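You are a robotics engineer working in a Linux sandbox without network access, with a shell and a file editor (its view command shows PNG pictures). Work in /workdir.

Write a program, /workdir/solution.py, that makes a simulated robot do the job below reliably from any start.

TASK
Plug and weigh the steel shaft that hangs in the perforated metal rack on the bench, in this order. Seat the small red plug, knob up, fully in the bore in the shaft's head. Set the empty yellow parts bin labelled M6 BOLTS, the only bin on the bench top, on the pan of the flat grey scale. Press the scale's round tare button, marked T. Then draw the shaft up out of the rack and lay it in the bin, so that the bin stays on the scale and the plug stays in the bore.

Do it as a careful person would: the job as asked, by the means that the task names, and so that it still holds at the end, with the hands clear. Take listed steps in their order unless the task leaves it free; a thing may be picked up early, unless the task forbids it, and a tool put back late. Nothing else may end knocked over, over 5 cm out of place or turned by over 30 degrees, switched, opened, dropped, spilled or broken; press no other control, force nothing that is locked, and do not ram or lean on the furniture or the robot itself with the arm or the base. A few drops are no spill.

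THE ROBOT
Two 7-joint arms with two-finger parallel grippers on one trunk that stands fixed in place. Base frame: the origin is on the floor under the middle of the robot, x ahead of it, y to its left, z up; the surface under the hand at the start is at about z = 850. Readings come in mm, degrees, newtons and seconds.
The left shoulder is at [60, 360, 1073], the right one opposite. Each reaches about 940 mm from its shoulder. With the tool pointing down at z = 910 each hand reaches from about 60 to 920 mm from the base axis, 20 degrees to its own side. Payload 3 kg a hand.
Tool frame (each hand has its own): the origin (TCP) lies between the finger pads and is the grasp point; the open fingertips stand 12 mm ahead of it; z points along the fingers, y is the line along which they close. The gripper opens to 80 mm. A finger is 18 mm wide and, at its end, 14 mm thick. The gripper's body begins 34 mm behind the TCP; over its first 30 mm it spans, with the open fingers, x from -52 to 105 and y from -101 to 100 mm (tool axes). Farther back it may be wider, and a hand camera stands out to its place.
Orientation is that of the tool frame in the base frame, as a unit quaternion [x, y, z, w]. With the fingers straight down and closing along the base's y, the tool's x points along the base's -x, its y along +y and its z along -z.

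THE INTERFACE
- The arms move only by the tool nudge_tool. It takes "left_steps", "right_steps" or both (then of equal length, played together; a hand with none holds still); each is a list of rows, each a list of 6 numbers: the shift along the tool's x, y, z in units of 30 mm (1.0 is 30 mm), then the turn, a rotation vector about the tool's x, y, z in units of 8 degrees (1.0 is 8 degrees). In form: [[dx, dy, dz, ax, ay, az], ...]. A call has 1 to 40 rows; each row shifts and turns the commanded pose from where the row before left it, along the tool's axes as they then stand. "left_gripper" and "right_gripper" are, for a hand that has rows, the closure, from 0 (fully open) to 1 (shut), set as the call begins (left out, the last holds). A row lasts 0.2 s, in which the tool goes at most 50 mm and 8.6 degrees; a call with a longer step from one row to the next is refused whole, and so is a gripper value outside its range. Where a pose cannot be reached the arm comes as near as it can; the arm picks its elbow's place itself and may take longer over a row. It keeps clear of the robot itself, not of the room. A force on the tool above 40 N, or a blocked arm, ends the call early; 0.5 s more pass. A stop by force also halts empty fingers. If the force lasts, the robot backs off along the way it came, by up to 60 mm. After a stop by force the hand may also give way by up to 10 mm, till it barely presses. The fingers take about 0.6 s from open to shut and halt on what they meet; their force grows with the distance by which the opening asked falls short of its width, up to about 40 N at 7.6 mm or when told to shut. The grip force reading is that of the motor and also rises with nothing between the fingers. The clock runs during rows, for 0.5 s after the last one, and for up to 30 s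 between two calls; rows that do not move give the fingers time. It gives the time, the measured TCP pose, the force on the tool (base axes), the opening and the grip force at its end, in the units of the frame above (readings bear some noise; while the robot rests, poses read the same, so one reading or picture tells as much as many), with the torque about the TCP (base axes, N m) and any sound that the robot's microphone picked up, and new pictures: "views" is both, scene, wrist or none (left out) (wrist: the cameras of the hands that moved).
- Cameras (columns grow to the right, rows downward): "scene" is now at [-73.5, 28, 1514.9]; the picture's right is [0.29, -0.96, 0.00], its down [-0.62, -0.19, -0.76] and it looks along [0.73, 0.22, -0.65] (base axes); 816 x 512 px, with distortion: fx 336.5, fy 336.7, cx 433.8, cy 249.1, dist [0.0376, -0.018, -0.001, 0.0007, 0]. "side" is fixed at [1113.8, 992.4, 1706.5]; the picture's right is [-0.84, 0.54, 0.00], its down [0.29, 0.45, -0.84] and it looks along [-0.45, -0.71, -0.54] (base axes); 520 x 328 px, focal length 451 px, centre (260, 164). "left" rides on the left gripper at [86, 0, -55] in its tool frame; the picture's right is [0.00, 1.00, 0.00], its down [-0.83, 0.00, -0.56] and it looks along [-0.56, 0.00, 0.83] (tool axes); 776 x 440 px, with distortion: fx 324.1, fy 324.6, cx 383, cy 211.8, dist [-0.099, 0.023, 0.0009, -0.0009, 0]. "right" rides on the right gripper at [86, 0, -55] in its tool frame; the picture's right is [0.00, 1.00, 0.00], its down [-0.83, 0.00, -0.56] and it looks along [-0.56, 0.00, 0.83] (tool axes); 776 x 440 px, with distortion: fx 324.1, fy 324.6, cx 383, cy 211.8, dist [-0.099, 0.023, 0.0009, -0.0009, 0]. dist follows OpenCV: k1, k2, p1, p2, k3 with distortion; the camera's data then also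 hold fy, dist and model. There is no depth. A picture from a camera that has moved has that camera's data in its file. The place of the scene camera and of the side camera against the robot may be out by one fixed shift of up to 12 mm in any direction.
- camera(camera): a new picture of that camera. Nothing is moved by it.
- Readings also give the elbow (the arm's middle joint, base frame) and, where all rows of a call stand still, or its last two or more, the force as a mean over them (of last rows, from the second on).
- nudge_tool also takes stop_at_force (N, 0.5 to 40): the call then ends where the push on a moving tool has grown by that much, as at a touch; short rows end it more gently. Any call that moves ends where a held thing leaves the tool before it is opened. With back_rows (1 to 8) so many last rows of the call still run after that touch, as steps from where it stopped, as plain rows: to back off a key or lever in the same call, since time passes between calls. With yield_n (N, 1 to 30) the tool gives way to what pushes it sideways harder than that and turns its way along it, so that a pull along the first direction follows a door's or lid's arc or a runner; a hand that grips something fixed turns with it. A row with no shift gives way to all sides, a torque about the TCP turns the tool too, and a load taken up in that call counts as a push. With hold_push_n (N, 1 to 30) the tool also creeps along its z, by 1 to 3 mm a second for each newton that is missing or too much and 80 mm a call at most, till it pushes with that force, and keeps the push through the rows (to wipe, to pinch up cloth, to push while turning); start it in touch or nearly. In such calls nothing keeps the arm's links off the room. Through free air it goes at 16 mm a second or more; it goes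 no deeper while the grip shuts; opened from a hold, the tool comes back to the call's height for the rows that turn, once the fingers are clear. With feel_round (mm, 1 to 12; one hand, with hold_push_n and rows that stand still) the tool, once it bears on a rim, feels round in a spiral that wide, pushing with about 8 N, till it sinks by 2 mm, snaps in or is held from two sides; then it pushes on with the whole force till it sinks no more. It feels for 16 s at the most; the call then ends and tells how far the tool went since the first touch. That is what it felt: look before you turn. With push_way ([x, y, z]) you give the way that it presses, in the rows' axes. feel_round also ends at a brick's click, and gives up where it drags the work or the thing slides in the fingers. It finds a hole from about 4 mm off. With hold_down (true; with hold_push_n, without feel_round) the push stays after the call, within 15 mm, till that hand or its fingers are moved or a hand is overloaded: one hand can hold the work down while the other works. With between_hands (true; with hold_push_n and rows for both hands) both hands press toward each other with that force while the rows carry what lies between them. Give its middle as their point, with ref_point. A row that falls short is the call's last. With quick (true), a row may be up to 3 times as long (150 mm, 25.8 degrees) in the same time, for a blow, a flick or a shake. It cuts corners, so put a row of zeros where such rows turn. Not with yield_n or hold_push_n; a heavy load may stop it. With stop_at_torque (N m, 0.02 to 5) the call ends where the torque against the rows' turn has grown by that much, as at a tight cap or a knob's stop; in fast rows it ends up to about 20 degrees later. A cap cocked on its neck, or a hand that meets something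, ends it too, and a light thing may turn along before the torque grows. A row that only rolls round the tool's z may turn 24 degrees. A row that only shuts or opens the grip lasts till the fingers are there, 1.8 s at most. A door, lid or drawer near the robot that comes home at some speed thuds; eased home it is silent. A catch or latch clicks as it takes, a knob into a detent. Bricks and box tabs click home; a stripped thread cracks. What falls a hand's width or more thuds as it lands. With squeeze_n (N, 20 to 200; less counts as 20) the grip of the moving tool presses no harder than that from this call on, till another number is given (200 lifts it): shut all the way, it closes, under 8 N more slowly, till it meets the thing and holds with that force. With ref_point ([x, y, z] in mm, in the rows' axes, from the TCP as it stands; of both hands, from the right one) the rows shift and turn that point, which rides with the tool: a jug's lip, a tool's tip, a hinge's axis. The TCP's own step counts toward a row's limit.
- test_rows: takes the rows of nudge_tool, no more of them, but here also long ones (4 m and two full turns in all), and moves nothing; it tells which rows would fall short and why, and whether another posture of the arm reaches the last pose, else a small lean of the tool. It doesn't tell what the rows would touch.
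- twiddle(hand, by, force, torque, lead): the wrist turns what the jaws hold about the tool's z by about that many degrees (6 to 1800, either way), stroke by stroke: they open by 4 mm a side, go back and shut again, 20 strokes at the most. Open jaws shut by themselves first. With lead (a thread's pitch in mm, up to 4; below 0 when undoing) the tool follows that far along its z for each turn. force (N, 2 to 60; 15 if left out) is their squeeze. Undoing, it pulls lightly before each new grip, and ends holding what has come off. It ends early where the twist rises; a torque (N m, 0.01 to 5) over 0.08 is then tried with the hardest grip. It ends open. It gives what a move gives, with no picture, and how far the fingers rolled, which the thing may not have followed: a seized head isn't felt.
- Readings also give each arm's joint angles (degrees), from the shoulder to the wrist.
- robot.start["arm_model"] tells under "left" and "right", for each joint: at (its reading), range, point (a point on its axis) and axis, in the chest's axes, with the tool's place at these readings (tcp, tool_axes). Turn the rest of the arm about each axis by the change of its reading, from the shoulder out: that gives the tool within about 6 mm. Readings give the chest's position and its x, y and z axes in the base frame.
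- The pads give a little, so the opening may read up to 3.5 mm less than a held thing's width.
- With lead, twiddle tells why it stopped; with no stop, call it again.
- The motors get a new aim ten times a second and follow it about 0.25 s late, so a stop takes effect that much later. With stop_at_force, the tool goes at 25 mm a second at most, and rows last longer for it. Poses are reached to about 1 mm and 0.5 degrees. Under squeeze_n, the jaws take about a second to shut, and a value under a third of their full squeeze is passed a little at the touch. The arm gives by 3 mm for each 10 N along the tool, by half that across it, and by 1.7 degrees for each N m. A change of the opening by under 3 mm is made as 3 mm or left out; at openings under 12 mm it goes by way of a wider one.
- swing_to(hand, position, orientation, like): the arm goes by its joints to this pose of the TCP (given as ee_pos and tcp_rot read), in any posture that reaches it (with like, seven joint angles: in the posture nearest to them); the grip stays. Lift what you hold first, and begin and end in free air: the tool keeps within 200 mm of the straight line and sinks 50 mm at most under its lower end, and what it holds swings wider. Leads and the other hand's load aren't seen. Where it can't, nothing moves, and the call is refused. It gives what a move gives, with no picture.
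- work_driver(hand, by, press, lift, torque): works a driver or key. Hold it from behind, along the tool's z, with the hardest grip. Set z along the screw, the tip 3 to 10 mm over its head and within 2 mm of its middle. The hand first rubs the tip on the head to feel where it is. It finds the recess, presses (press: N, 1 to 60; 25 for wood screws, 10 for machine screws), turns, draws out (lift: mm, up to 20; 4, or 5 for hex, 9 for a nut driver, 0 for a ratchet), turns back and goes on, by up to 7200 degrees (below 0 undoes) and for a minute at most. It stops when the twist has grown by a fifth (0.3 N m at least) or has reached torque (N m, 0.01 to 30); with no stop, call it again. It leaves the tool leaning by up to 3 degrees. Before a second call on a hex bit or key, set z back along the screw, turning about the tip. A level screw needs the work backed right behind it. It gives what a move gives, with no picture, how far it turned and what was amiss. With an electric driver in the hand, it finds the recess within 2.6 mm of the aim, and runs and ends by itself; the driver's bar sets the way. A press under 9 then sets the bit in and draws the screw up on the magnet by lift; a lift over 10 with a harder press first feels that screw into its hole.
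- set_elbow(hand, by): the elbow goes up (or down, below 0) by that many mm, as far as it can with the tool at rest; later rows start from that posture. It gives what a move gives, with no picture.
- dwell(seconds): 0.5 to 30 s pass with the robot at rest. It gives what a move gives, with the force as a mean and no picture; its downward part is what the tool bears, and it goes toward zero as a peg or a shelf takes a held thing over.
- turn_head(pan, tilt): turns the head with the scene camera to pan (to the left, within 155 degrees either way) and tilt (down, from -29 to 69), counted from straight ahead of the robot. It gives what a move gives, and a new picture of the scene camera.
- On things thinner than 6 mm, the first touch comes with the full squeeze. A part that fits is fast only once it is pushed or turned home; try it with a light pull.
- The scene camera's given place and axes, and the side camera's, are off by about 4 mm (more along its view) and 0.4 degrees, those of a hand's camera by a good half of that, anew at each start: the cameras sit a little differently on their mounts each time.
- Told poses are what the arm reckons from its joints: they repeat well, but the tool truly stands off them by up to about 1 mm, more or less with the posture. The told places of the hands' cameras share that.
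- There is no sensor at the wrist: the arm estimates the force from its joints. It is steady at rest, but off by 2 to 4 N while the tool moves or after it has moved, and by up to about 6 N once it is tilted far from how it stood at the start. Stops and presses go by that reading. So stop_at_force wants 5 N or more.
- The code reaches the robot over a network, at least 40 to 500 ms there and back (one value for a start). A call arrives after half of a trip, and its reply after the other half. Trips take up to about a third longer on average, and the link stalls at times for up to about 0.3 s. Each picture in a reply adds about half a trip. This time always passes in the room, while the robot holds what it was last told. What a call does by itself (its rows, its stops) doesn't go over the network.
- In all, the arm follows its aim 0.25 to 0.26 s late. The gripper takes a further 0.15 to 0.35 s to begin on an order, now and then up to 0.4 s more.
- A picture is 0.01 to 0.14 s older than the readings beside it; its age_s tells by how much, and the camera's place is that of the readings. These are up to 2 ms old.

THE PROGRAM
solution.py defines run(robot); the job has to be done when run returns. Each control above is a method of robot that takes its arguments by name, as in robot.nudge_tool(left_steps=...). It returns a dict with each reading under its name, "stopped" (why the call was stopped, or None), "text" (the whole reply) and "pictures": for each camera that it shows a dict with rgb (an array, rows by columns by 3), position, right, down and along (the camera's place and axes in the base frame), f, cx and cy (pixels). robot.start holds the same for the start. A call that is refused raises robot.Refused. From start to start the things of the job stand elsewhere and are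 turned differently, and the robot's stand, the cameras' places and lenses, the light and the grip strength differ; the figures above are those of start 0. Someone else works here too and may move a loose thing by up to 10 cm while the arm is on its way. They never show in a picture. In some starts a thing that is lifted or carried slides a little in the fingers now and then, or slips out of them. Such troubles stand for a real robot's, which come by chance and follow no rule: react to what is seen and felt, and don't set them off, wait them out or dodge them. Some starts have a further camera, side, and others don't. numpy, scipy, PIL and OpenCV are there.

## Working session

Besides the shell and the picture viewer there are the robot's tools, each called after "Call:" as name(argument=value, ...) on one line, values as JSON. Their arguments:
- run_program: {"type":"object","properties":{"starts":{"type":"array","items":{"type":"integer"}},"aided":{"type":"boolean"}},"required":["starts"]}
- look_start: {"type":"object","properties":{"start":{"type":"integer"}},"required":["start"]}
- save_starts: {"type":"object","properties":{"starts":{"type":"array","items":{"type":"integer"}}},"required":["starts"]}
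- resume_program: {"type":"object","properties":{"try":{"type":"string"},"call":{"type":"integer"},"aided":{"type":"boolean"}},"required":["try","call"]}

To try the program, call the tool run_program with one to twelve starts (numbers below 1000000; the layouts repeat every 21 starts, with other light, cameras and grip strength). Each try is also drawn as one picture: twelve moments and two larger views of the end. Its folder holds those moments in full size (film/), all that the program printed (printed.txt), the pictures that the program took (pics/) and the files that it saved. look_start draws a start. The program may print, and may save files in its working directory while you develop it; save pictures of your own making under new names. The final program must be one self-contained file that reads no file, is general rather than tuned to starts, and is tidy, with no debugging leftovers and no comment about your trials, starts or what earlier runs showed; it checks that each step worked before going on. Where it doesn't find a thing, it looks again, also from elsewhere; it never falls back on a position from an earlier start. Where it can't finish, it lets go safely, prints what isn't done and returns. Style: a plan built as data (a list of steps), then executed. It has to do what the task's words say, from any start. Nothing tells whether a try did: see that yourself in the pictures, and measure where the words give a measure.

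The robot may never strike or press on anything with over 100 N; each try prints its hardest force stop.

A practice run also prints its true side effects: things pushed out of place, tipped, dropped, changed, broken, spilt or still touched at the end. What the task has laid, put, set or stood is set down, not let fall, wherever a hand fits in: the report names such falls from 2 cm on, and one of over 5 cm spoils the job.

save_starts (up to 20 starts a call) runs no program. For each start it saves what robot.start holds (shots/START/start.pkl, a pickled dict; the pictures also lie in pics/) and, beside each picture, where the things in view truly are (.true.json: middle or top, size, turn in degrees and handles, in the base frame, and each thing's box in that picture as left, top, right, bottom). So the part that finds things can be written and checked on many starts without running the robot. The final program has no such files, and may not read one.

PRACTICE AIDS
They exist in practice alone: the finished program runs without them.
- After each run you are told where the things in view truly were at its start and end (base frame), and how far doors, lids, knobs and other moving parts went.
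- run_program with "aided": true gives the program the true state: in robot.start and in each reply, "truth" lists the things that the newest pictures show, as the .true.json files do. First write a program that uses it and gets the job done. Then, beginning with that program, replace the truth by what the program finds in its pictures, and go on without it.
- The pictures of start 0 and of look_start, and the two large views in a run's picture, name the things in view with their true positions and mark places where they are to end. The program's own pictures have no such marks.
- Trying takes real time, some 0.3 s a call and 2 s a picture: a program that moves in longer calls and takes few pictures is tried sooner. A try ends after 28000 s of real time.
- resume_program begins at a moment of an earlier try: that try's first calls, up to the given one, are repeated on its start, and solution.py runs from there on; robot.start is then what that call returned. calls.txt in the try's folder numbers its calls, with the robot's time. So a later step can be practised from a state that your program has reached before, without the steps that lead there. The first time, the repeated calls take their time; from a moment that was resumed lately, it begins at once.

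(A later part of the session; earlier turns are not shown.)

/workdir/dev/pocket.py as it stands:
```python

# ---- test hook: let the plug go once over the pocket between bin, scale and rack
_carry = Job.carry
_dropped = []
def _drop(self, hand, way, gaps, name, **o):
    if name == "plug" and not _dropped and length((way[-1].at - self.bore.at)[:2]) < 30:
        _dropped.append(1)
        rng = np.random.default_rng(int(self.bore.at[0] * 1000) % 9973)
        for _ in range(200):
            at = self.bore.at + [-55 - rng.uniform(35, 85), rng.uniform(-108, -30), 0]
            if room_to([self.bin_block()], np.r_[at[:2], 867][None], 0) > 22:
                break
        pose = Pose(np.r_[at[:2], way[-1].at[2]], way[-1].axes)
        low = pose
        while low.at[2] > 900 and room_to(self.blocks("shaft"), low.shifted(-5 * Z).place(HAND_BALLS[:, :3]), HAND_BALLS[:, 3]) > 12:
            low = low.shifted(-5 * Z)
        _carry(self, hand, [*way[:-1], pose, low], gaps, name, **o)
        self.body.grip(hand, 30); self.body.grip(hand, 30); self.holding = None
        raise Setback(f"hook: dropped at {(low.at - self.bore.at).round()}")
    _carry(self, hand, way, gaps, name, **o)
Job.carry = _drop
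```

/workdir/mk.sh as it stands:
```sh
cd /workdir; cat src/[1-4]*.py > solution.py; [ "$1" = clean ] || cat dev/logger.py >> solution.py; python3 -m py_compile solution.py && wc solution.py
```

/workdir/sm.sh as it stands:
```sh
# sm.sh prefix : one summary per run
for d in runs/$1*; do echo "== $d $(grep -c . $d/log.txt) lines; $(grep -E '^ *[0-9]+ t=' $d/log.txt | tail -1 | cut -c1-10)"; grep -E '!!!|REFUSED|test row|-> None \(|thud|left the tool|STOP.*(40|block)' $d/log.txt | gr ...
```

Call:
run_program(starts=[0,1,2,3,5,6,7,8])

```text
start 0: the program ran to its end; ended at 427 s after 171 calls; force stops 0; side effects: none; picture: runs/045_start0/film.png
truly, at the start (base frame, mm): red bore plug middle [637.0, -281.0, 867.0], turned -26.0 degrees; shaft bore at A4 top [800.0, 182.0, 999.0], turned -90.0 degrees; yellow parts bin middle [603.0, 329.0, 893.0], turned 172.0 degrees; kitchen scale pan top [623.0, -30.0, 868.0], turned -90.0 degrees; kitchen scale tare button middle [519.0, -85.0, 869.0], slid to -0.0 (shut 0.0, open 2.0); steel shaft middle [800.0, 182.0, 948.0], turned -16.0 degrees; kitchen scale middle [605.0, -30.0, 859.0], turned -90.0 degrees
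truly, at the end (base frame, mm): red bore plug middle [620.0, 65.0, 900.0], turned -164.0 degrees; shaft bore at A4 top [620.0, 24.0, 895.0], turned -1.0 degrees; yellow parts bin middle [633.0, -33.0, 911.0], turned -179.0 degrees; kitchen scale pan top [623.0, -30.0, 868.0], turned -90.0 degrees; kitchen scale tare button middle [519.0, -85.0, 869.0], slid to -0.0 (shut 0.0, open 2.0); steel shaft middle [621.0, -27.0, 889.0], turned 11.0 degrees
truly, parts that move: kitchen scale tare button slides from 0 (shut) to 2 (open) mm: -0 at the start, -0 to 1.6 on the way, -0 at the end; clamp wedge bolt slides from 0 (shut) to 72 (open) mm: 0 at the start, 0 to 0 on the way, 0 at the end; right bench drawer slides from 0 (shut) to 340 (open) mm: 0 at the start, 0 to 0 on the way, 0 at the end; left bench drawer slides from 0 (shut) to 340 (open) mm: 0 at the start, 0 to 0 on the way, 0 at the end; leak tester start button slides from 0 (shut) to 4 (open) mm: -0 at the start, -0 to -0 on the way, -0 at the end
seat the plug in the shaft's bore: hook: fault plug 7
lay the shaft in the bin: hook: fault shaft 6
Done.

start 1: the program ran to its end; ended at 278 s after 153 calls; force stops 0; side effects: none; picture: runs/045_start1/film.png
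truly, at the start (base frame, mm): red bore plug middle [459.0, -862.0, 867.0], turned 50.0 degrees; shaft bore at A4 top [550.0, -368.0, 999.0], turned -90.0 degrees; yellow parts bin middle [350.0, -124.0, 893.0], turned -71.0 degrees; kitchen scale pan top [373.0, -580.0, 868.0], turned -90.0 degrees; kitchen scale tare button middle [269.0, -635.0, 869.0], slid to -0.0 (shut 0.0, open 2.0); steel shaft middle [550.0, -368.0, 948.0], turned -16.0 degrees; clamp wedge bolt middle [720.0, -10.0, 1138.0], slid to 0.0 (shut 0.0, open 72.0); red sealing clamp middle [791.0, 100.0, 1232.0], turned to 100.0 degrees (shut 0.0, open 100.0); leak tester start button middle [510.0, 128.0, 886.0], slid to -0.0 (shut 0.0, open 4.0); laser marker door middle [590.0, 359.0, 1061.0], turned to 0.0 degrees (shut 0.0, open 115.0); kitchen scale middle [355.0, -580.0, 859.0], turned -90.0 degrees; leak tester power switch middle [507.0, 177.0, 879.0], turned to 0.0 degrees (shut 0.0, open 90.0)
truly, at the end (base frame, mm): red bore plug middle [369.0, -488.0, 899.0], turned 173.0 degrees; shaft bore at A4 top [370.0, -529.0, 895.0], turned -4.0 degrees; yellow parts bin middle [378.0, -589.0, 911.0], turned -180.0 degrees; kitchen scale pan top [373.0, -580.0, 868.0], turned -90.0 degrees; kitchen scale tare button middle [269.0, -635.0, 869.0], slid to -0.0 (shut 0.0, open 2.0); steel shaft middle [371.0, -580.0, 890.0], turned 5.0 degrees
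truly, parts that move: kitchen scale tare button slides from 0 (shut) to 2 (open) mm: -0 at the start, -0 to 1.6 on the way, -0 at the end; clamp wedge bolt slides from 0 (shut) to 72 (open) mm: 0 at the start, 0 to 0 on the way, 0 at the end; red sealing clamp turns from 0 (shut) to 100 (open) degrees: 100 at the start, 100 to 100 on the way, 100 at the end; leak tester start button slides from 0 (shut) to 4 (open) mm: -0 at the start, -0 to -0 on the way, -0 at the end; laser marker door turns from 0 (shut) to 115 (open) degrees: 0 at the start, 0 to 0 on the way, 0 at the end; leak tester power switch turns from 0 (shut) to 90 (open) degrees: 0 at the start, 0 to 0 on the way, 0 at the end; right bench drawer slides from 0 (shut) to 340 (open) mm: 0 at the start, 0 to 0 on the way, 0 at the end; left bench drawer slides from 0 (shut) to 340 (open) mm: 0 at the start, 0 to 0 on the way, 0 at the end
seat the plug in the shaft's bore: hook: fault plug 1
set the bin on the scale: hook: fault bin 1
lay the shaft in the bin: hook: fault shaft 1
Done.

start 2: the program ran to its end; ended at 389 s after 176 calls; force stops 0; side effects: none; picture: runs/045_start2/film.png
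truly, at the start (base frame, mm): red bore plug middle [495.0, -231.0, 867.0], turned 2.0 degrees; shaft bore at A4 top [650.0, 232.0, 999.0], turned -90.0 degrees; yellow parts bin middle [455.0, 274.0, 893.0], turned -3.0 degrees; kitchen scale pan top [473.0, 20.0, 868.0], turned -90.0 degrees; kitchen scale tare button middle [369.0, -35.0, 869.0], slid to -0.0 (shut 0.0, open 2.0); steel shaft middle [650.0, 232.0, 948.0], turned -16.0 degrees; kitchen scale middle [455.0, 20.0, 859.0], turned -90.0 degrees
truly, at the end (base frame, mm): red bore plug middle [462.0, -75.0, 900.0], turned 3.0 degrees; shaft bore at A4 top [464.0, -34.0, 895.0], turned -175.0 degrees; yellow parts bin middle [484.0, 22.0, 911.0], turned 1.0 degrees; kitchen scale pan top [473.0, 20.0, 868.0], turned -90.0 degrees; kitchen scale tare button middle [369.0, -35.0, 869.0], slid to -0.0 (shut 0.0, open 2.0); steel shaft middle [467.0, 17.0, 889.0], turned -12.0 degrees
truly, parts that move: kitchen scale tare button slides from 0 (shut) to 2 (open) mm: -0 at the start, -0 to 1.7 on the way, -0 at the end; clamp wedge bolt slides from 0 (shut) to 72 (open) mm: 0 at the start, 0 to 0 on the way, 0 at the end; right bench drawer slides from 0 (shut) to 340 (open) mm: 0 at the start, 0 to 0 on the way, 0 at the end; left bench drawer slides from 0 (shut) to 340 (open) mm: 0 at the start, 0 to 0 on the way, 0 at the end
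seat the plug in the shaft's bore: hook: fault plug 5
lay the shaft in the bin: hook: fault shaft 3
lay the shaft in the bin: hook: fault shaft 8
Done.

start 3: the program ran to its end; ended at 566 s after 243 calls; force stops 0; side effects: none; picture: runs/045_start3/film.png
truly, at the start (base frame, mm): red bore plug middle [509.0, -323.0, 867.0], turned -33.0 degrees; shaft bore at A4 top [700.0, 282.0, 999.0], turned -90.0 degrees; yellow parts bin middle [522.0, 392.0, 893.0], turned 25.0 degrees; kitchen scale pan top [523.0, 70.0, 868.0], turned -90.0 degrees; kitchen scale tare button middle [419.0, 15.0, 869.0], slid to -0.0 (shut 0.0, open 2.0); steel shaft middle [700.0, 282.0, 948.0], turned -16.0 degrees
truly, at the end (base frame, mm): red bore plug middle [673.0, 287.0, 1053.0], turned 21.0 degrees; shaft bore at A4 top [688.0, 285.0, 1014.0], turned -88.0 degrees; yellow parts bin middle [533.0, 73.0, 911.0], turned 1.0 degrees; kitchen scale pan top [523.0, 70.0, 868.0], turned -90.0 degrees; kitchen scale tare button middle [419.0, 15.0, 869.0], slid to -0.0 (shut 0.0, open 2.0); steel shaft middle [707.0, 284.0, 967.0], turned -14.0 degrees
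truly, parts that move: kitchen scale tare button slides from 0 (shut) to 2 (open) mm: -0 at the start, -0 to 1.6 on the way, -0 at the end; clamp wedge bolt slides from 0 (shut) to 72 (open) mm: 0 at the start, 0 to 0 on the way, 0 at the end; right bench drawer slides from 0 (shut) to 340 (open) mm: 0 at the start, 0 to 0 on the way, 0 at the end; left bench drawer slides from 0 (shut) to 340 (open) mm: 0 at the start, 0 to 0 on the way, 0 at the end
seat the plug in the shaft's bore: hook: fault plug 7
lay the shaft in the bin: hook: fault shaft 6
lay the shaft in the bin: the plugged shaft is not in the rack
lay the shaft in the bin: the plugged shaft is not in the rack
lay the shaft in the bin: the plugged shaft is not in the rack
lay the shaft in the bin: the plugged shaft is not in the rack
lay the shaft in the bin: the plugged shaft is not in the rack
lay the shaft in the bin: the plugged shaft is not in the rack
lay the shaft in the bin: the plugged shaft is not in the rack
lay the shaft in the bin: the plugged shaft is not in the rack
lay the shaft in the bin: the plugged shaft is not in the rack
lay the shaft in the bin: the plugged shaft is not in the rack
lay the shaft in the bin: the plugged shaft is not in the rack
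Not done: lay the shaft in the bin

start 5: the program ran to its end; ended at 285 s after 177 calls; force stops 0; side effects: none; picture: runs/045_start5/film.png
truly, at the start (base frame, mm): red bore plug middle [418.0, -255.0, 867.0], turned -40.0 degrees; shaft bore at A4 top [600.0, 82.0, 999.0], turned -90.0 degrees; yellow parts bin middle [418.0, 252.0, 893.0], turned -150.0 degrees; kitchen scale pan top [423.0, -130.0, 868.0], turned -90.0 degrees; kitchen scale tare button middle [319.0, -185.0, 869.0], slid to -0.0 (shut 0.0, open 2.0); steel shaft middle [600.0, 82.0, 948.0], turned -16.0 degrees; clamp wedge bolt middle [770.0, 440.0, 1138.0], slid to 0.0 (shut 0.0, open 72.0); red sealing clamp middle [841.0, 550.0, 1232.0], turned to 100.0 degrees (shut 0.0, open 100.0); kitchen scale middle [405.0, -130.0, 859.0], turned -90.0 degrees
truly, at the end (base frame, mm): red bore plug middle [416.0, -36.0, 900.0], turned 7.0 degrees; shaft bore at A4 top [417.0, -77.0, 895.0], turned -1.0 degrees; yellow parts bin middle [431.0, -134.0, 911.0], turned 180.0 degrees; kitchen scale pan top [423.0, -130.0, 868.0], turned -90.0 degrees; kitchen scale tare button middle [319.0, -185.0, 869.0], slid to -0.0 (shut 0.0, open 2.0); steel shaft middle [419.0, -128.0, 889.0], turned 11.0 degrees
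truly, parts that move: kitchen scale tare button slides from 0 (shut) to 2 (open) mm: -0 at the start, -0 to 1.6 on the way, -0 at the end; clamp wedge bolt slides from 0 (shut) to 72 (open) mm: 0 at the start, 0 to 0 on the way, 0 at the end; red sealing clamp turns from 0 (shut) to 100 (open) degrees: 100 at the start, 100 to 100 on the way, 100 at the end; right bench drawer slides from 0 (shut) to 340 (open) mm: 0 at the start, 0 to 0 on the way, 0 at the end; leak tester start button slides from 0 (shut) to 4 (open) mm: -0 at the start, -0 to -0 on the way, -0 at the end; left bench drawer slides from 0 (shut) to 340 (open) mm: 0 at the start, 0 to 0 on the way, 0 at the end
seat the plug in the shaft's bore: hook: fault plug 1
set the bin on the scale: hook: fault bin 1
lay the shaft in the bin: hook: fault shaft 1
Done.

start 6: the program ran to its end; ended at 355 s after 166 calls; force stops 0; side effects: none; picture: runs/045_start6/film.png
truly, at the start (base frame, mm): red bore plug middle [561.0, -355.0, 867.0], turned -44.0 degrees; shaft bore at A4 top [800.0, 182.0, 999.0], turned -90.0 degrees; yellow parts bin middle [575.0, 433.0, 893.0], turned 103.0 degrees; kitchen scale pan top [623.0, -30.0, 868.0], turned -90.0 degrees; kitchen scale tare button middle [519.0, -85.0, 869.0], slid to -0.0 (shut 0.0, open 2.0); steel shaft middle [800.0, 182.0, 948.0], turned -16.0 degrees; kitchen scale middle [605.0, -30.0, 859.0], turned -90.0 degrees; clamp wedge bolt middle [970.0, 540.0, 1138.0], slid to 0.0 (shut 0.0, open 72.0)
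truly, at the end (base frame, mm): red bore plug middle [630.0, 68.0, 899.0], turned 166.0 degrees; shaft bore at A4 top [629.0, 27.0, 895.0], turned 0.0 degrees; yellow parts bin middle [632.0, -32.0, 911.0], turned -180.0 degrees; kitchen scale pan top [623.0, -30.0, 868.0], turned -90.0 degrees; kitchen scale tare button middle [519.0, -85.0, 869.0], slid to -0.0 (shut 0.0, open 2.0); steel shaft middle [629.0, -24.0, 890.0], turned 26.0 degrees
truly, parts that move: kitchen scale tare button slides from 0 (shut) to 2 (open) mm: -0 at the start, -0 to 1.6 on the way, -0 at the end; clamp wedge bolt slides from 0 (shut) to 72 (open) mm: 0 at the start, 0 to 0 on the way, 0 at the end; right bench drawer slides from 0 (shut) to 340 (open) mm: 0 at the start, 0 to 0 on the way, 0 at the end; leak tester start button slides from 0 (shut) to 4 (open) mm: -0 at the start, -0 to -0 on the way, -0 at the end; leak tester power switch turns from 0 (shut) to 90 (open) degrees: 0 at the start, 0 to 0 on the way, 0 at the end; left bench drawer slides from 0 (shut) to 340 (open) mm: 0 at the start, 0 to 0 on the way, 0 at the end
seat the plug in the shaft's bore: hook: fault plug 7
lay the shaft in the bin: hook: fault shaft 6
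Done.

start 7: the program ran to its end; ended at 388 s after 194 calls; force stops 0; side effects: none; picture: runs/045_start7/film.png
truly, at the start (base frame, mm): red bore plug middle [768.0, -379.0, 867.0], turned 122.0 degrees; shaft bore at A4 top [900.0, 182.0, 999.0], turned -90.0 degrees; yellow parts bin middle [716.0, 215.0, 893.0], turned -19.0 degrees; kitchen scale pan top [723.0, -30.0, 868.0], turned -90.0 degrees; kitchen scale tare button middle [619.0, -85.0, 869.0], slid to -0.0 (shut 0.0, open 2.0); steel shaft middle [900.0, 182.0, 948.0], turned -16.0 degrees; kitchen scale middle [705.0, -30.0, 859.0], turned -90.0 degrees
truly, at the end (base frame, mm): red bore plug middle [715.0, 62.0, 900.0], turned -176.0 degrees; shaft bore at A4 top [716.0, 21.0, 895.0], turned -1.0 degrees; yellow parts bin middle [729.0, -34.0, 911.0], turned 179.0 degrees; kitchen scale pan top [723.0, -30.0, 868.0], turned -90.0 degrees; kitchen scale tare button middle [619.0, -85.0, 869.0], slid to -0.0 (shut 0.0, open 2.0); steel shaft middle [716.0, -30.0, 889.0], turned 10.0 degrees
truly, parts that move: kitchen scale tare button slides from 0 (shut) to 2 (open) mm: -0 at the start, -0 to 1.6 on the way, -0 at the end; clamp wedge bolt slides from 0 (shut) to 72 (open) mm: 0 at the start, 0 to 0 on the way, 0 at the end; right bench drawer slides from 0 (shut) to 340 (open) mm: 0 at the start, 0 to 0 on the way, 0 at the end; left bench drawer slides from 0 (shut) to 340 (open) mm: 0 at the start, 0 to 0 on the way, 0 at the end; leak tester start button slides from 0 (shut) to 4 (open) mm: -0 at the start, -0 to -0 on the way, -0 at the end
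seat the plug in the shaft's bore: hook: fault plug 7
lay the shaft in the bin: hook: fault shaft 6
Done.

start 8: the program ran to its end; ended at 359 s after 165 calls; force stops 0; side effects: none; picture: runs/045_start8/film.png
truly, at the start (base frame, mm): red bore plug middle [506.0, -214.0, 867.0], turned -104.0 degrees; shaft bore at A4 top [800.0, 282.0, 999.0], turned -90.0 degrees; yellow parts bin middle [609.0, 309.0, 893.0], turned -152.0 degrees; kitchen scale pan top [623.0, 70.0, 868.0], turned -90.0 degrees; kitchen scale tare button middle [519.0, 15.0, 869.0], slid to -0.0 (shut 0.0, open 2.0); steel shaft middle [800.0, 282.0, 948.0], turned -16.0 degrees; kitchen scale middle [605.0, 70.0, 859.0], turned -90.0 degrees
truly, at the end (base frame, mm): red bore plug middle [618.0, 168.0, 900.0], turned 1.0 degrees; shaft bore at A4 top [619.0, 127.0, 895.0], turned 0.0 degrees; yellow parts bin middle [636.0, 72.0, 911.0], turned -179.0 degrees; kitchen scale pan top [623.0, 70.0, 868.0], turned -90.0 degrees; kitchen scale tare button middle [519.0, 15.0, 869.0], slid to -0.0 (shut 0.0, open 2.0); steel shaft middle [621.0, 76.0, 889.0], turned 11.0 degrees
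truly, parts that move: kitchen scale tare button slides from 0 (shut) to 2 (open) mm: -0 at the start, -0 to 1.6 on the way, -0 at the end; clamp wedge bolt slides from 0 (shut) to 72 (open) mm: 0 at the start, 0 to 0 on the way, 0 at the end; right bench drawer slides from 0 (shut) to 340 (open) mm: 0 at the start, 0 to 0 on the way, 0 at the end
seat the plug in the shaft's bore: hook: fault plug 7
lay the shaft in the bin: hook: fault shaft 6
Done.
```

```bash
cd /workdir && grep -n "fault shaft 6" -B16 -A24 runs/045_start3/log.txt | sed -E 's/ \|J[^|]*\|//' | cut -c1-220; ls runs/045_start3/pics | tail -40 | tr '\n' ' '
```

```text
158-119 t=277 close_up>inspect>picture camera {'camera': 'right'}
159-        share 0.85/0.65
160-      find_bin -> [535.6  71.5 868. ] yaw -88.9 (0.1s)
161-120 t=282 travel>travel>swing r [ 637.6  264.8 1105. ] F[-1.1  0.5 -0.6] g80.0 dJ4
162-121 t=282 lay_shaft>begin>can_follow test ok
163-122 t=282 attempt>lay_shaft>picture camera {'camera': 'right'}
164-123 t=285 attempt>lay_shaft>move r [ 669.5  273.3 1039.4] F[-0.6  1.1 -0.7] g80.0
165-124 t=286 attempt>lay_shaft>move r [ 670.3  274.3 1039.6] F[-0.2  0.8  0.5] g80.0
166-125 t=289 attempt>lay_shaft>feel r [ 700.3  281.  1021.9] F[0.  2.7 1. ] g80.0
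167-126 t=291 lay_shaft>grasp>grip r [ 700.3  281.1 1021.9] F[0.1 3.2 0.9] g43.5
168-127 t=293 lay_shaft>carry>move r [ 699.8  281.5 1169.5] F[ -2.7   1.8 -10.3] g43.5
169-128 t=296 lay_shaft>carry>move r [ 521.6  144.  1065.4] F[-0.9  1.3 -9.9] g43.5
170-129 t=297 lay_shaft>carry>move r [ 521.9  163.9 1046.5] F[-0.8  1.  -9. ] g43.5
171-130 t=300 lay_shaft>settle>feel r [ 520.7  164.8 1035.1] F[-0.7  2.3 -8.1] g43.5 STOP stopped in row 7 (right hand): the force on the tool changed by as much as was asked; the commanded pose now l
172-131 t=301 lay_shaft>settle>feel r [ 520.9  164.5 1035.1] F[ 0.5  2.2 -7.7] g43.5 STOP stopped in row 3 (right hand): the force on the tool changed by as much as was asked; the commanded pose now l
173-132 t=307 lay_shaft>carry>move r [527.1   6.5 939.3] F[-2.   2.  -5.1] g43.5
174:!!! lay the shaft in the bin: hook: fault shaft 6
175-133 t=309 attempt>make_safe>grip r [527.1   6.6 939.7] F[-1.   1.7 -4.8] g43.5
176-134 t=331 _run_code>attempt>make_safe r [ 660.2  250.7 1169.7] F[ -1.5   0.1 -10.5] g43.5
177-135 t=339 _run_code>attempt>make_safe r [ 699.1  281.5 1067.1] F[-3.2  0.6 -6.8] g43.5 STOP stopped in row 7 (right hand): the force on the tool changed by as much as was asked; the commanded pose now l
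178-136 t=341 make_safe>settle>feel r [ 699.   281.4 1067.1] F[-1.9  1.9 -6.3] g43.5 STOP stopped in row 4 (right hand): the force on the tool changed by as much as was asked; the commanded pose now l
179-137 t=342 make_safe>settle>feel r [ 699.4  281.1 1067.2] F[-2.6  1.  -6.7] g43.5 STOP stopped in row 4 (right hand): the force on the tool changed by as much as was asked; the commanded pose now l
180-138 t=345 make_safe>release>grip r [ 699.5  281.9 1071. ] F[-4.6  1.5  1.1] g68.3
181-139 t=346 attempt>make_safe>rise r [ 700.5  281.1 1094.2] F[-1.4  1.9 -1.5] g68.3
182-      choose(114) -> ('right', 11, 'azimuth=30 spin=180 early=0') (0.9s)
183-140 t=351 travel>travel>swing r [ 473.2   14.6 1154.1] F[ 0.2  0.7 -0.7] g68.3 dJ2
184-141 t=351 close_up>inspect>picture camera {'camera': 'right'}
185-        share 0.95/0.65
186-      find_bin -> [532.7  71.7 868. ] yaw -89.4 (0.1s)
187-142 t=354 travel>travel>swing r [ 643.9  248.5 1104.7] F[ 0.3  1.5 -0.2] g68.3 dJ1
188-143 t=354 lay_shaft>begin>can_follow test ok
189-144 t=354 attempt>lay_shaft>picture camera {'camera': 'right'}
190-145 t=358 travel>travel>swing r [ 655.9  235.9 1175.7] F[ 0.1  0.1 -1.7] g68.3 dJ3
191-146 t=358 lay_shaft>inspect>picture camera {'camera': 'right'}
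192-      find_bore -> None (0.0s)
193-!!! lay the shaft in the bin: the plugged shaft is not in the rack
194-      choose(114) -> ('right', 11, 'azimuth=30 spin=180 early=0') (1.0s)
195-147 t=363 travel>travel>swing r [ 470.3   14.6 1154.2] F[0.9 0.4 0.2] g68.3 dJ2
196-148 t=363 close_up>inspect>picture camera {'camera': 'right'}
197-        share 0.94/0.65
198-      find_bin -> [532.9  71.8 868. ] yaw -89.4 (0.1s)
205_right.json 205_right.png 210_left.json 210_left.png 214_right.json 214_right.png 217_right.json 217_right.png 222_left.json 222_left.png 226_right.json 226_right.png 229_right.json 229_right.png 234_left.json 234_left.png 238_right.json 238_right.png 241_right.json 241_right.png 246_left.json 246_left.png 250_right.json 250_right.png 253_right.json 253_right.png 257_left.json 257_left.png 262_right.json 262_right.png 265_right.json 265_right.png 269_left.json 269_left.png 274_right.json 274_right.png 277_right.json 277_right.png 281_left.json 281_left.png 
```

View /workdir/runs/045_start3/film.png

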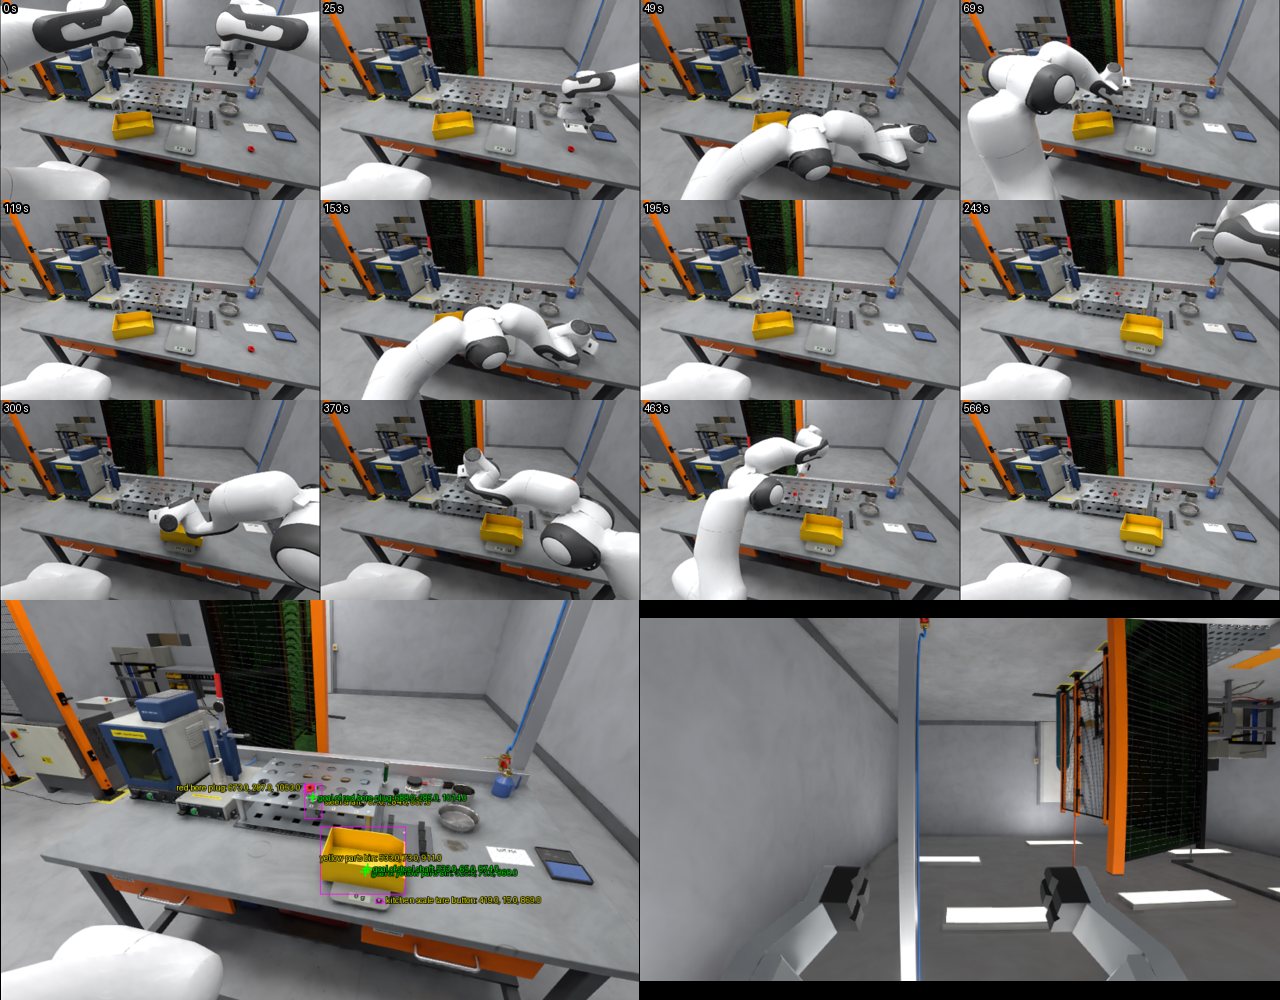

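```bash
cd /workdir && grep -H "left the tool" runs/*/log.txt | sed -E 's/ \|J[^|]*\|//; s/; the commanded.*//; s/runs\///; s/\/log.txt//; s/F\[[^]]*\]//; s/ +/ /g' | cut -c1-170
```

```text
014_start0: 22 t=48 seat_plug>carry>move l [ 785.9 176.9 1089.2] g0.0 STOP stopped in row 17 (left hand): the held thing left the tool
022_start1: 51 t=95 place_bin>carry>move r [ 345.6 -205. 955.2] g0.0 STOP stopped in row 5 (right hand): the held thing left the tool
022_start1: 88 t=175 place_bin>carry>move r [ 345.8 -218.8 955.1] g0.0 STOP stopped in row 4 (right hand): the held thing left the tool
022_start7: 88 t=157 place_bin>carry>move l [655.5 108.4 954.9] g0.0 STOP stopped in row 5 (left hand): the held thing left the tool
023_start15: 51 t=102 place_bin>carry>move r [ 279.4 -128.4 989.5] g0.0 STOP stopped in row 8 (right hand): the held thing left the tool
023_start15: 99 t=198 lay_shaft>carry>move r [ 552.7 -369.2 1128.5] g0.0 STOP stopped in row 4 (right hand): the held thing left the tool
024_start2: 88 t=160 lay_shaft>carry>move r [ 651.4 231.3 1128.7] g0.0 STOP stopped in row 4 (right hand): the held thing left the tool
025_start11: 69 t=142 place_bin>carry>move r [ 501.1 -150.9 954.5] g0.0 STOP stopped in row 10 (right hand): the held thing left the tool
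025_start11: 82 t=168 place_bin>carry>move r [ 492.5 -136.4 955.4] g0.0 STOP stopped in row 5 (right hand): the held thing left the tool
025_start11:124 t=251 lay_shaft>carry>move r [ 747.7 -169.4 1128.6] g0.0 STOP stopped in row 4 (right hand): the held thing left the tool
026_start20: 94 t=163 lay_shaft>carry>move r [ 800. 81.7 1130.2] g0.0 STOP stopped in row 4 (right hand): the held thing left the tool
027_start27: 27 t=52 seat_plug>carry>move l [ 763.2 159. 1084.6] g0.0 STOP stopped in row 18 (left hand): the held thing left the tool
027_start30: 61 t=102 place_bin>carry>move r [296.2 180.8 955.7] g0.0 STOP stopped in row 8 (right hand): the held thing left the tool
027_start31: 56 t=106 place_bin>carry>move l [500.9 258.4 954.8] g0.0 STOP stopped in row 5 (left hand): the held thing left the tool
027_start31:102 t=196 lay_shaft>carry>move l [ 746.6 231.2 1137.3] g0.0 STOP stopped in row 4 (left hand): the held thing left the tool
028_start34: 59 t=110 place_bin>carry>move r [497.9 -97.9 955. ] g0.0 STOP stopped in row 5 (right hand): the held thing left the tool
028_start34:107 t=201 lay_shaft>carry>move r [ 745.4 -68.2 1130.6] g0.0 STOP stopped in row 4 (right hand): the held thing left the tool
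028_start39:100 t=190 lay_shaft>carry>move r [ 598.7 280.1 1135.6] g0.0 STOP stopped in row 4 (right hand): the held thing left the tool
028_start41: 57 t=99 place_bin>carry>move l [524.5 110. 954.7] g0.0 STOP stopped in row 7 (left hand): the held thing left the tool
032_start50: 56 t=100 place_bin>carry>move l [527.9 246.5 954.8] g0.0 STOP stopped in row 4 (left hand): the held thing left the tool
033_start17: 99 t=202 place_bin>carry>move l [374.5 -15.6 954.4] g0.0 STOP stopped in row 6 (left hand): the held thing left the tool
033_start17:114 t=231 place_bin>carry>move l [372.3 -36.9 954.9] g0.0 STOP stopped in row 6 (left hand): the held thing left the tool
033_start9:123 t=215 lay_shaft>carry>move l [ 546.9 230. 1144.1] g0.0 STOP stopped in row 5 (left hand): the held thing left the tool
034_start10: 60 t=123 _run_code>attempt>make_safe l [ 521.7 -170.2 923.4] g0.0 STOP stopped in row 25 (left hand): the held thing left the tool
034_start10:166 t=341 lay_shaft>carry>move l [ 747.6 228. 1129.5] g0.0 STOP stopped in row 4 (left hand): the held thing left the tool
034_start10:193 t=393 lay_shaft>carry>move l [ 746.7 228.5 1128.3] g0.0 STOP stopped in row 4 (left hand): the held thing left the tool
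034_start10:202 t=408 lay_shaft>carry>move l [ 746.9 228.6 1129.3] g0.0 STOP stopped in row 4 (left hand): the held thing left the tool
034_start14:149 t=283 lay_shaft>carry>move r [ 747.8 84. 1130.2] g0.0 STOP stopped in row 4 (right hand): the held thing left the tool
035_start67: 21 t=45 seat_plug>carry>move r [ 734.3 -114.8 928.6] g0.0 STOP stopped in row 9 (right hand): the held thing left the tool
037_start2: 71 t=122 _drop>carry>move r [ 653.4 232.1 1104.1] g0.0 STOP stopped in row 5 (right hand): the held thing left the tool
037_start8: 72 t=112 take_plug>grasp>grip l [ 802.7 286.1 1074.2] g0.0 STOP stopped in row 3 (left hand): the held thing left the tool
038_start10: 53 t=102 _drop>carry>move l [ 524.3 -162. 930.8] g0.0 STOP stopped in row 4 (left hand): the held thing left the tool
041_start2005: 73 t=143 place_bin>carry>move l [503.6 166.1 955.2] g0.0 STOP stopped in row 8 (left hand): the held thing left the tool
041_start2005: 90 t=180 place_bin>carry>move l [501.1 147.9 954.7] g0.0 STOP stopped in row 6 (left hand): the held thing left the tool
041_start2005:137 t=271 lay_shaft>carry>move l [ 749.2 230.2 1137.5] g0.0 STOP stopped in row 4 (left hand): the held thing left the tool
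041_start2005:146 t=286 lay_shaft>carry>move l [ 749.8 227.3 1135.8] g0.0 STOP stopped in row 4 (left hand): the held thing left the tool
041_start2009: 74 t=146 place_bin>carry>move l [466.5 123.5 954.8] g0.0 STOP stopped in row 4 (left hand): the held thing left the tool
042_start0:174 t=389 _drop>carry>move l [ 799. 179.5 1127.7] g0.0 STOP stopped in row 4 (left hand): the held thing left the tool
042_start10: 48 t=107 _drop>carry>move l [465.9 519.4 990.5] g0.0 STOP stopped in row 10 (left hand): the held thing left the tool
042_start10:138 t=299 _drop>carry>move l [465.6 243. 955. ] g0.0 STOP stopped in row 37 (left hand): the held thing left the tool
042_start14:114 t=210 _drop>carry>move r [ 746. 83.4 1129.6] g23.0 STOP stopped in row 4 (right hand): the held thing left the tool
043_start2: 75 t=134 seat_plug>insert_plug>feel r [ 654. 229.6 1080.7] g0.0 STOP stopped in row 5 (right hand): the held thing left the tool
043_start25: 72 t=139 _drop>carry>move l [ 803.5 118.5 1070.7] g0.0 STOP stopped in row 15 (left hand): the held thing left the tool
043_start32:147 t=261 _drop>carry>move r [ 497.7 -120.8 954.7] g0.0 STOP stopped in row 8 (right hand): the held thing left the tool
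044_start2014: 99 t=173 lay_shaft>carry>move r [ 598.2 83.5 1122.1] g0.0 STOP stopped in row 4 (right hand): the held thing left the tool
044_start2023: 21 t=45 seat_plug>carry>move r [724.5 -67.7 930.3] g0.0 STOP stopped in row 10 (right hand): the held thing left the tool
045_start0: 36 t=97 _run_code>attempt>make_safe l [ 649.2 -201.5 933.2] g0.0 STOP stopped in row 23 (left hand): the held thing left the tool
```

```bash
cd /workdir && ls runs | sed 's/_.*//' | uniq -c | tail -20; for f in runs/0{2,3,4}*/printed.txt; do if grep -q -v -E '^Done\.$|hook' $f; then echo "$(dirname $f | sed 's/runs\///'): $(grep -v hook $f | sort | uniq -c | tr '\n' ';' | tr -s ' ' | cut -c1-260)"; fi; done | tail -70
```

```text
      6 026
     12 027
     12 028
      1 029
      1 030
      6 031
     12 032
      4 033
      4 034
     12 035
     11 036
      8 037
     10 038
     10 039
     12 040
      4 041
     12 042
     12 043
     12 044
      8 045
022_start7:  1 Done.; 1 set the bin on the scale: the bin is not in the hand;
023_start15:  1 Done.; 1 lay the shaft in the bin: the shaft is not in the hand; 1 set the bin on the scale: the bin is not in the hand;
024_start0:  1 Not done: lay the shaft in the bin; 3 lay the shaft in the bin: the plugged shaft is not in the rack; 1 seat the plug in the shaft's bore: the plug did not enter the bore;
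024_start11:  1 Not done: lay the shaft in the bin; 4 lay the shaft in the bin: the plugged shaft is not in the rack;
024_start12:  1 Not done: lay the shaft in the bin; 4 lay the shaft in the bin: the plugged shaft is not in the rack;
024_start2:  1 Not done: lay the shaft in the bin; 2 lay the shaft in the bin: the plugged shaft is not in the rack; 1 lay the shaft in the bin: the shaft is not in the hand;
024_start3:  1 Not done: lay the shaft in the bin; 3 lay the shaft in the bin: the plugged shaft is not in the rack;
024_start4:  1 Not done: lay the shaft in the bin; 3 lay the shaft in the bin: the plugged shaft is not in the rack;
025_start11:  1 Done.; 1 lay the shaft in the bin: the shaft is not in the hand; 1 seat the plug in the shaft's bore: the plug is not in the hand; 2 set the bin on the scale: the bin is not in the hand;
026_start19:  1 Done.; 1 seat the plug in the shaft's bore: the plug did not enter the bore;
026_start20:  1 Done.; 1 lay the shaft in the bin: the shaft is not in the hand;
027_start27:  1 Done.; 1 seat the plug in the shaft's bore: the plug is not in the hand;
027_start30:  1 Done.; 1 set the bin on the scale: the bin is not in the hand;
027_start31:  1 Done.; 1 lay the shaft in the bin: the shaft is not in the hand; 1 set the bin on the scale: the bin is not in the hand;
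028_start34:  1 Done.; 1 lay the shaft in the bin: the shaft is not in the hand; 1 set the bin on the scale: the bin is not in the hand;
028_start36:  1 Not done: set the bin on the scale; press the tare button; lay the shaft in the bin; 10 set the bin on the scale: swing_to was refused: it found no way there; nothing moved;
028_start39:  1 Done.; 1 lay the shaft in the bin: the shaft is not in the hand;
028_start41:  1 Done.; 1 set the bin on the scale: the bin is not in the hand;
029_start36:  1 f1 OK [ 269.3 360.3 1682.2] [ 0.4 -44.9 -0.1 79.7 -0.1 87.2 -0.2]; 1 left [ 392. -141.6 1149.9] [ 55.5 26.7 1.3 67.2 -0.4 109.9 0.5] [180.0, 181.0, 1317.8]; 1 left hand would fall short: row 3 (row 3: the arm is stretched; short by 14.0 mm and 0.0 degrees; 
030_start36:  1 swing_to was refused: it found no way there; nothing moved; 1 swing_to {'hand': 'left', 'position': [-93.5, 72.7, 1218.5], 'like': [118.1, -42.0, 0.0, 135.0, 0.0, 87.0, 0.2], 'orientation': [0.9, 0.5, 0.0, 0.0]};
032_start50:  1 Done.; 1 set the bin on the scale: the bin is not in the hand;
033_start13:  1 Done.; 1 seat the plug in the shaft's bore: the plug is not where it was; 1 set the bin on the scale: the bin is not where it was;
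033_start15:  1 Done.; 1 seat the plug in the shaft's bore: the plug is not where it was; 1 set the bin on the scale: the bin is not where it was;
033_start17:  1 Done.; 1 seat the plug in the shaft's bore: the plug is not where it was; 2 set the bin on the scale: the bin is not in the hand; 2 set the bin on the scale: the bin is not where it was;
033_start9:  1 Done.; 1 lay the shaft in the bin: the shaft is not in the hand; 1 seat the plug in the shaft's bore: the left arm finds no way to its next posture; 1 set the bin on the scale: the bin is not where it was;
034_start10:  1 Done.; 3 lay the shaft in the bin: the shaft is not in the hand; 1 seat the plug in the shaft's bore: the plug is not in the hand;
034_start14:  1 Done.; 1 lay the shaft in the bin: the shaft is not in the hand;
035_start67:  1 Done.; 1 seat the plug in the shaft's bore: the plug is not in the hand;
036_start1001:  1 Not done: seat the plug in the shaft's bore; set the bin on the scale; press the tare button; lay the shaft in the bin; 1 seat the plug in the shaft's bore: the left hand fell short of its aim; 1 seat the plug in the shaft's bore: the plug is not in the han
036_start1008:  1 Done.; 2 set the bin on the scale: the bin is not in the hand;
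037_start0:  1 Not done: seat the plug in the shaft's bore; set the bin on the scale; press the tare button; lay the shaft in the bin; 13 seat the plug in the shaft's bore: the plug is not where it was;
037_start10:  1 Not done: seat the plug in the shaft's bore; set the bin on the scale; press the tare button; lay the shaft in the bin; 1 seat the plug in the shaft's bore: the plug is not held right; 1 seat the plug in the shaft's bore: the plug is not in the hand; 11 sea
037_start2:  1 Not done: seat the plug in the shaft's bore; set the bin on the scale; press the tare button; lay the shaft in the bin; 12 seat the plug in the shaft's bore: no arm can take the plug; 1 seat the plug in the shaft's bore: the plug is not in the hand;
037_start5:  1 Not done: seat the plug in the shaft's bore; set the bin on the scale; press the tare button; lay the shaft in the bin; 13 seat the plug in the shaft's bore: the plug is not where it was;
037_start6:  1 Not done: seat the plug in the shaft's bore; set the bin on the scale; press the tare button; lay the shaft in the bin; 13 seat the plug in the shaft's bore: the plug is not where it was;
037_start8:  1 Done.; 1 seat the plug in the shaft's bore: the plug is not in the hand; 2 seat the plug in the shaft's bore: the plug is not where it was;
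038_start10:  1 Done.; 2 seat the plug in the shaft's bore: the plug is not in the hand;
038_start12:  1 Not done: seat the plug in the shaft's bore; 13 seat the plug in the shaft's bore: the plug is not to be seen;
038_start2:  1 Not done: seat the plug in the shaft's bore; 4 seat the plug in the shaft's bore: no arm can take the plug; 1 seat the plug in the shaft's bore: stopped (left hand): the force on the tool passed its limit at 40 N (the readings are from after the stop); the 
038_start3:  1 Done.; 3 seat the plug in the shaft's bore: the plug is not where it was;
038_start6:  1 Not done: seat the plug in the shaft's bore; 10 seat the plug in the shaft's bore: the plug is not held right; 3 seat the plug in the shaft's bore: the plug is not where it was;
038_start8:  1 Not done: seat the plug in the shaft's bore; 8 seat the plug in the shaft's bore: no arm can take the plug; 5 seat the plug in the shaft's bore: the plug is not where it was;
039_start1:  1 Done.; 1 seat the plug in the shaft's bore: the plug is not where it was;
039_start20:  1 Done.; 7 seat the plug in the shaft's bore: no arm can take the plug;
039_start4:  1 Not done: seat the plug in the shaft's bore; 12 seat the plug in the shaft's bore: no arm can take the plug;
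039_start7:  1 Done.; 2 seat the plug in the shaft's bore: the plug is not where it was;
039_start9:  1 Not done: seat the plug in the shaft's bore; 13 seat the plug in the shaft's bore: the plug is not to be seen;
040_start2000:  1 Done.; 1 seat the plug in the shaft's bore: the plug is not in the hand;
040_start2001:  1 Done.; 7 seat the plug in the shaft's bore: no arm can take the plug; 1 seat the plug in the shaft's bore: the fingers met something on their way down to the plug; 2 seat the plug in the shaft's bore: the plug is not in the hand;
040_start2005:  1 Done.; 1 lay the shaft in the bin: the shaft is not held right; 1 seat the plug in the shaft's bore: the plug is not in the hand;
040_start2006:  1 Done.; 8 seat the plug in the shaft's bore: the plug is not where it was;
040_start2007:  1 Done.; 1 set the bin on the scale: the bin is not in the hand;
040_start2009:  1 Done.; 2 seat the plug in the shaft's bore: no arm can take the plug; 1 seat the plug in the shaft's bore: the plug is not in the hand;
041_start2005:  1 Done.; 2 lay the shaft in the bin: the shaft is not in the hand; 1 seat the plug in the shaft's bore: the plug is not in the hand; 2 set the bin on the scale: the bin is not in the hand;
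041_start2006:  1 Done.; 1 set the bin on the scale: the bin is not to be seen;
041_start2009:  1 Done.; 1 seat the plug in the shaft's bore: the plug is not in the hand; 1 set the bin on the scale: the bin is not in the hand;
042_start0:  1 Done.; 1 lay the shaft in the bin: the shaft is not in the hand;
042_start10:  1 Done.; 1 seat the plug in the shaft's bore: the bin is not in the hand; 1 set the bin on the scale: the bin is not in the hand;
042_start13:  1 Not done: seat the plug in the shaft's bore; set the bin on the scale; press the tare button; lay the shaft in the bin; 13 seat the plug in the shaft's bore: no arm can take the plug;
042_start14:  1 Done.; 1 lay the shaft in the bin: the shaft is not held right;
042_start2:  1 Not done: seat the plug in the shaft's bore; set the bin on the scale; press the tare button; lay the shaft in the bin; 13 seat the plug in the shaft's bore: the fingers met something on their way down to the plug;
042_start3:  1 Not done: seat the plug in the shaft's bore; set the bin on the scale; press the tare button; lay the shaft in the bin; 12 seat the plug in the shaft's bore: the plug is not where it was;
043_start2:  1 Done.; 1 seat the plug in the shaft's bore: the fingers have no good hold of the plug;
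043_start25:  1 Not done: seat the plug in the shaft's bore; 11 seat the plug in the shaft's bore: no arm can take the plug; 1 seat the plug in the shaft's bore: the fingers have no good hold of the plug;
043_start32:  1 Done.; 1 seat the plug in the shaft's bore: stopped (right hand): the force on the tool passed its limit at 61 N (the readings are from after the stop); the commanded pose is now the measured one; 1 set the bin on the scale: the fingers have no good hold of
043_start38:  1 Done.; 1 seat the plug in the shaft's bore: the plug is not where it was;
044_start2014:  1 Done.; 1 lay the shaft in the bin: the fingers have no good hold of the shaft;
044_start2018:  1 Done.; 1 seat the plug in the shaft's bore: the fingers have no good hold of the plug;
044_start2023:  1 Done.; 1 seat the plug in the shaft's bore: the fingers have no good hold of the plug;
045_start3:  1 Not done: lay the shaft in the bin; 11 lay the shaft in the bin: the plugged shaft is not in the rack;
```

```bash
cd /workdir && sh mk.sh && cat dev/pocket.py >> solution.py && python3 -m py_compile solution.py && echo ok
```

```text
 1647  9953 82740 solution.py
ok
```

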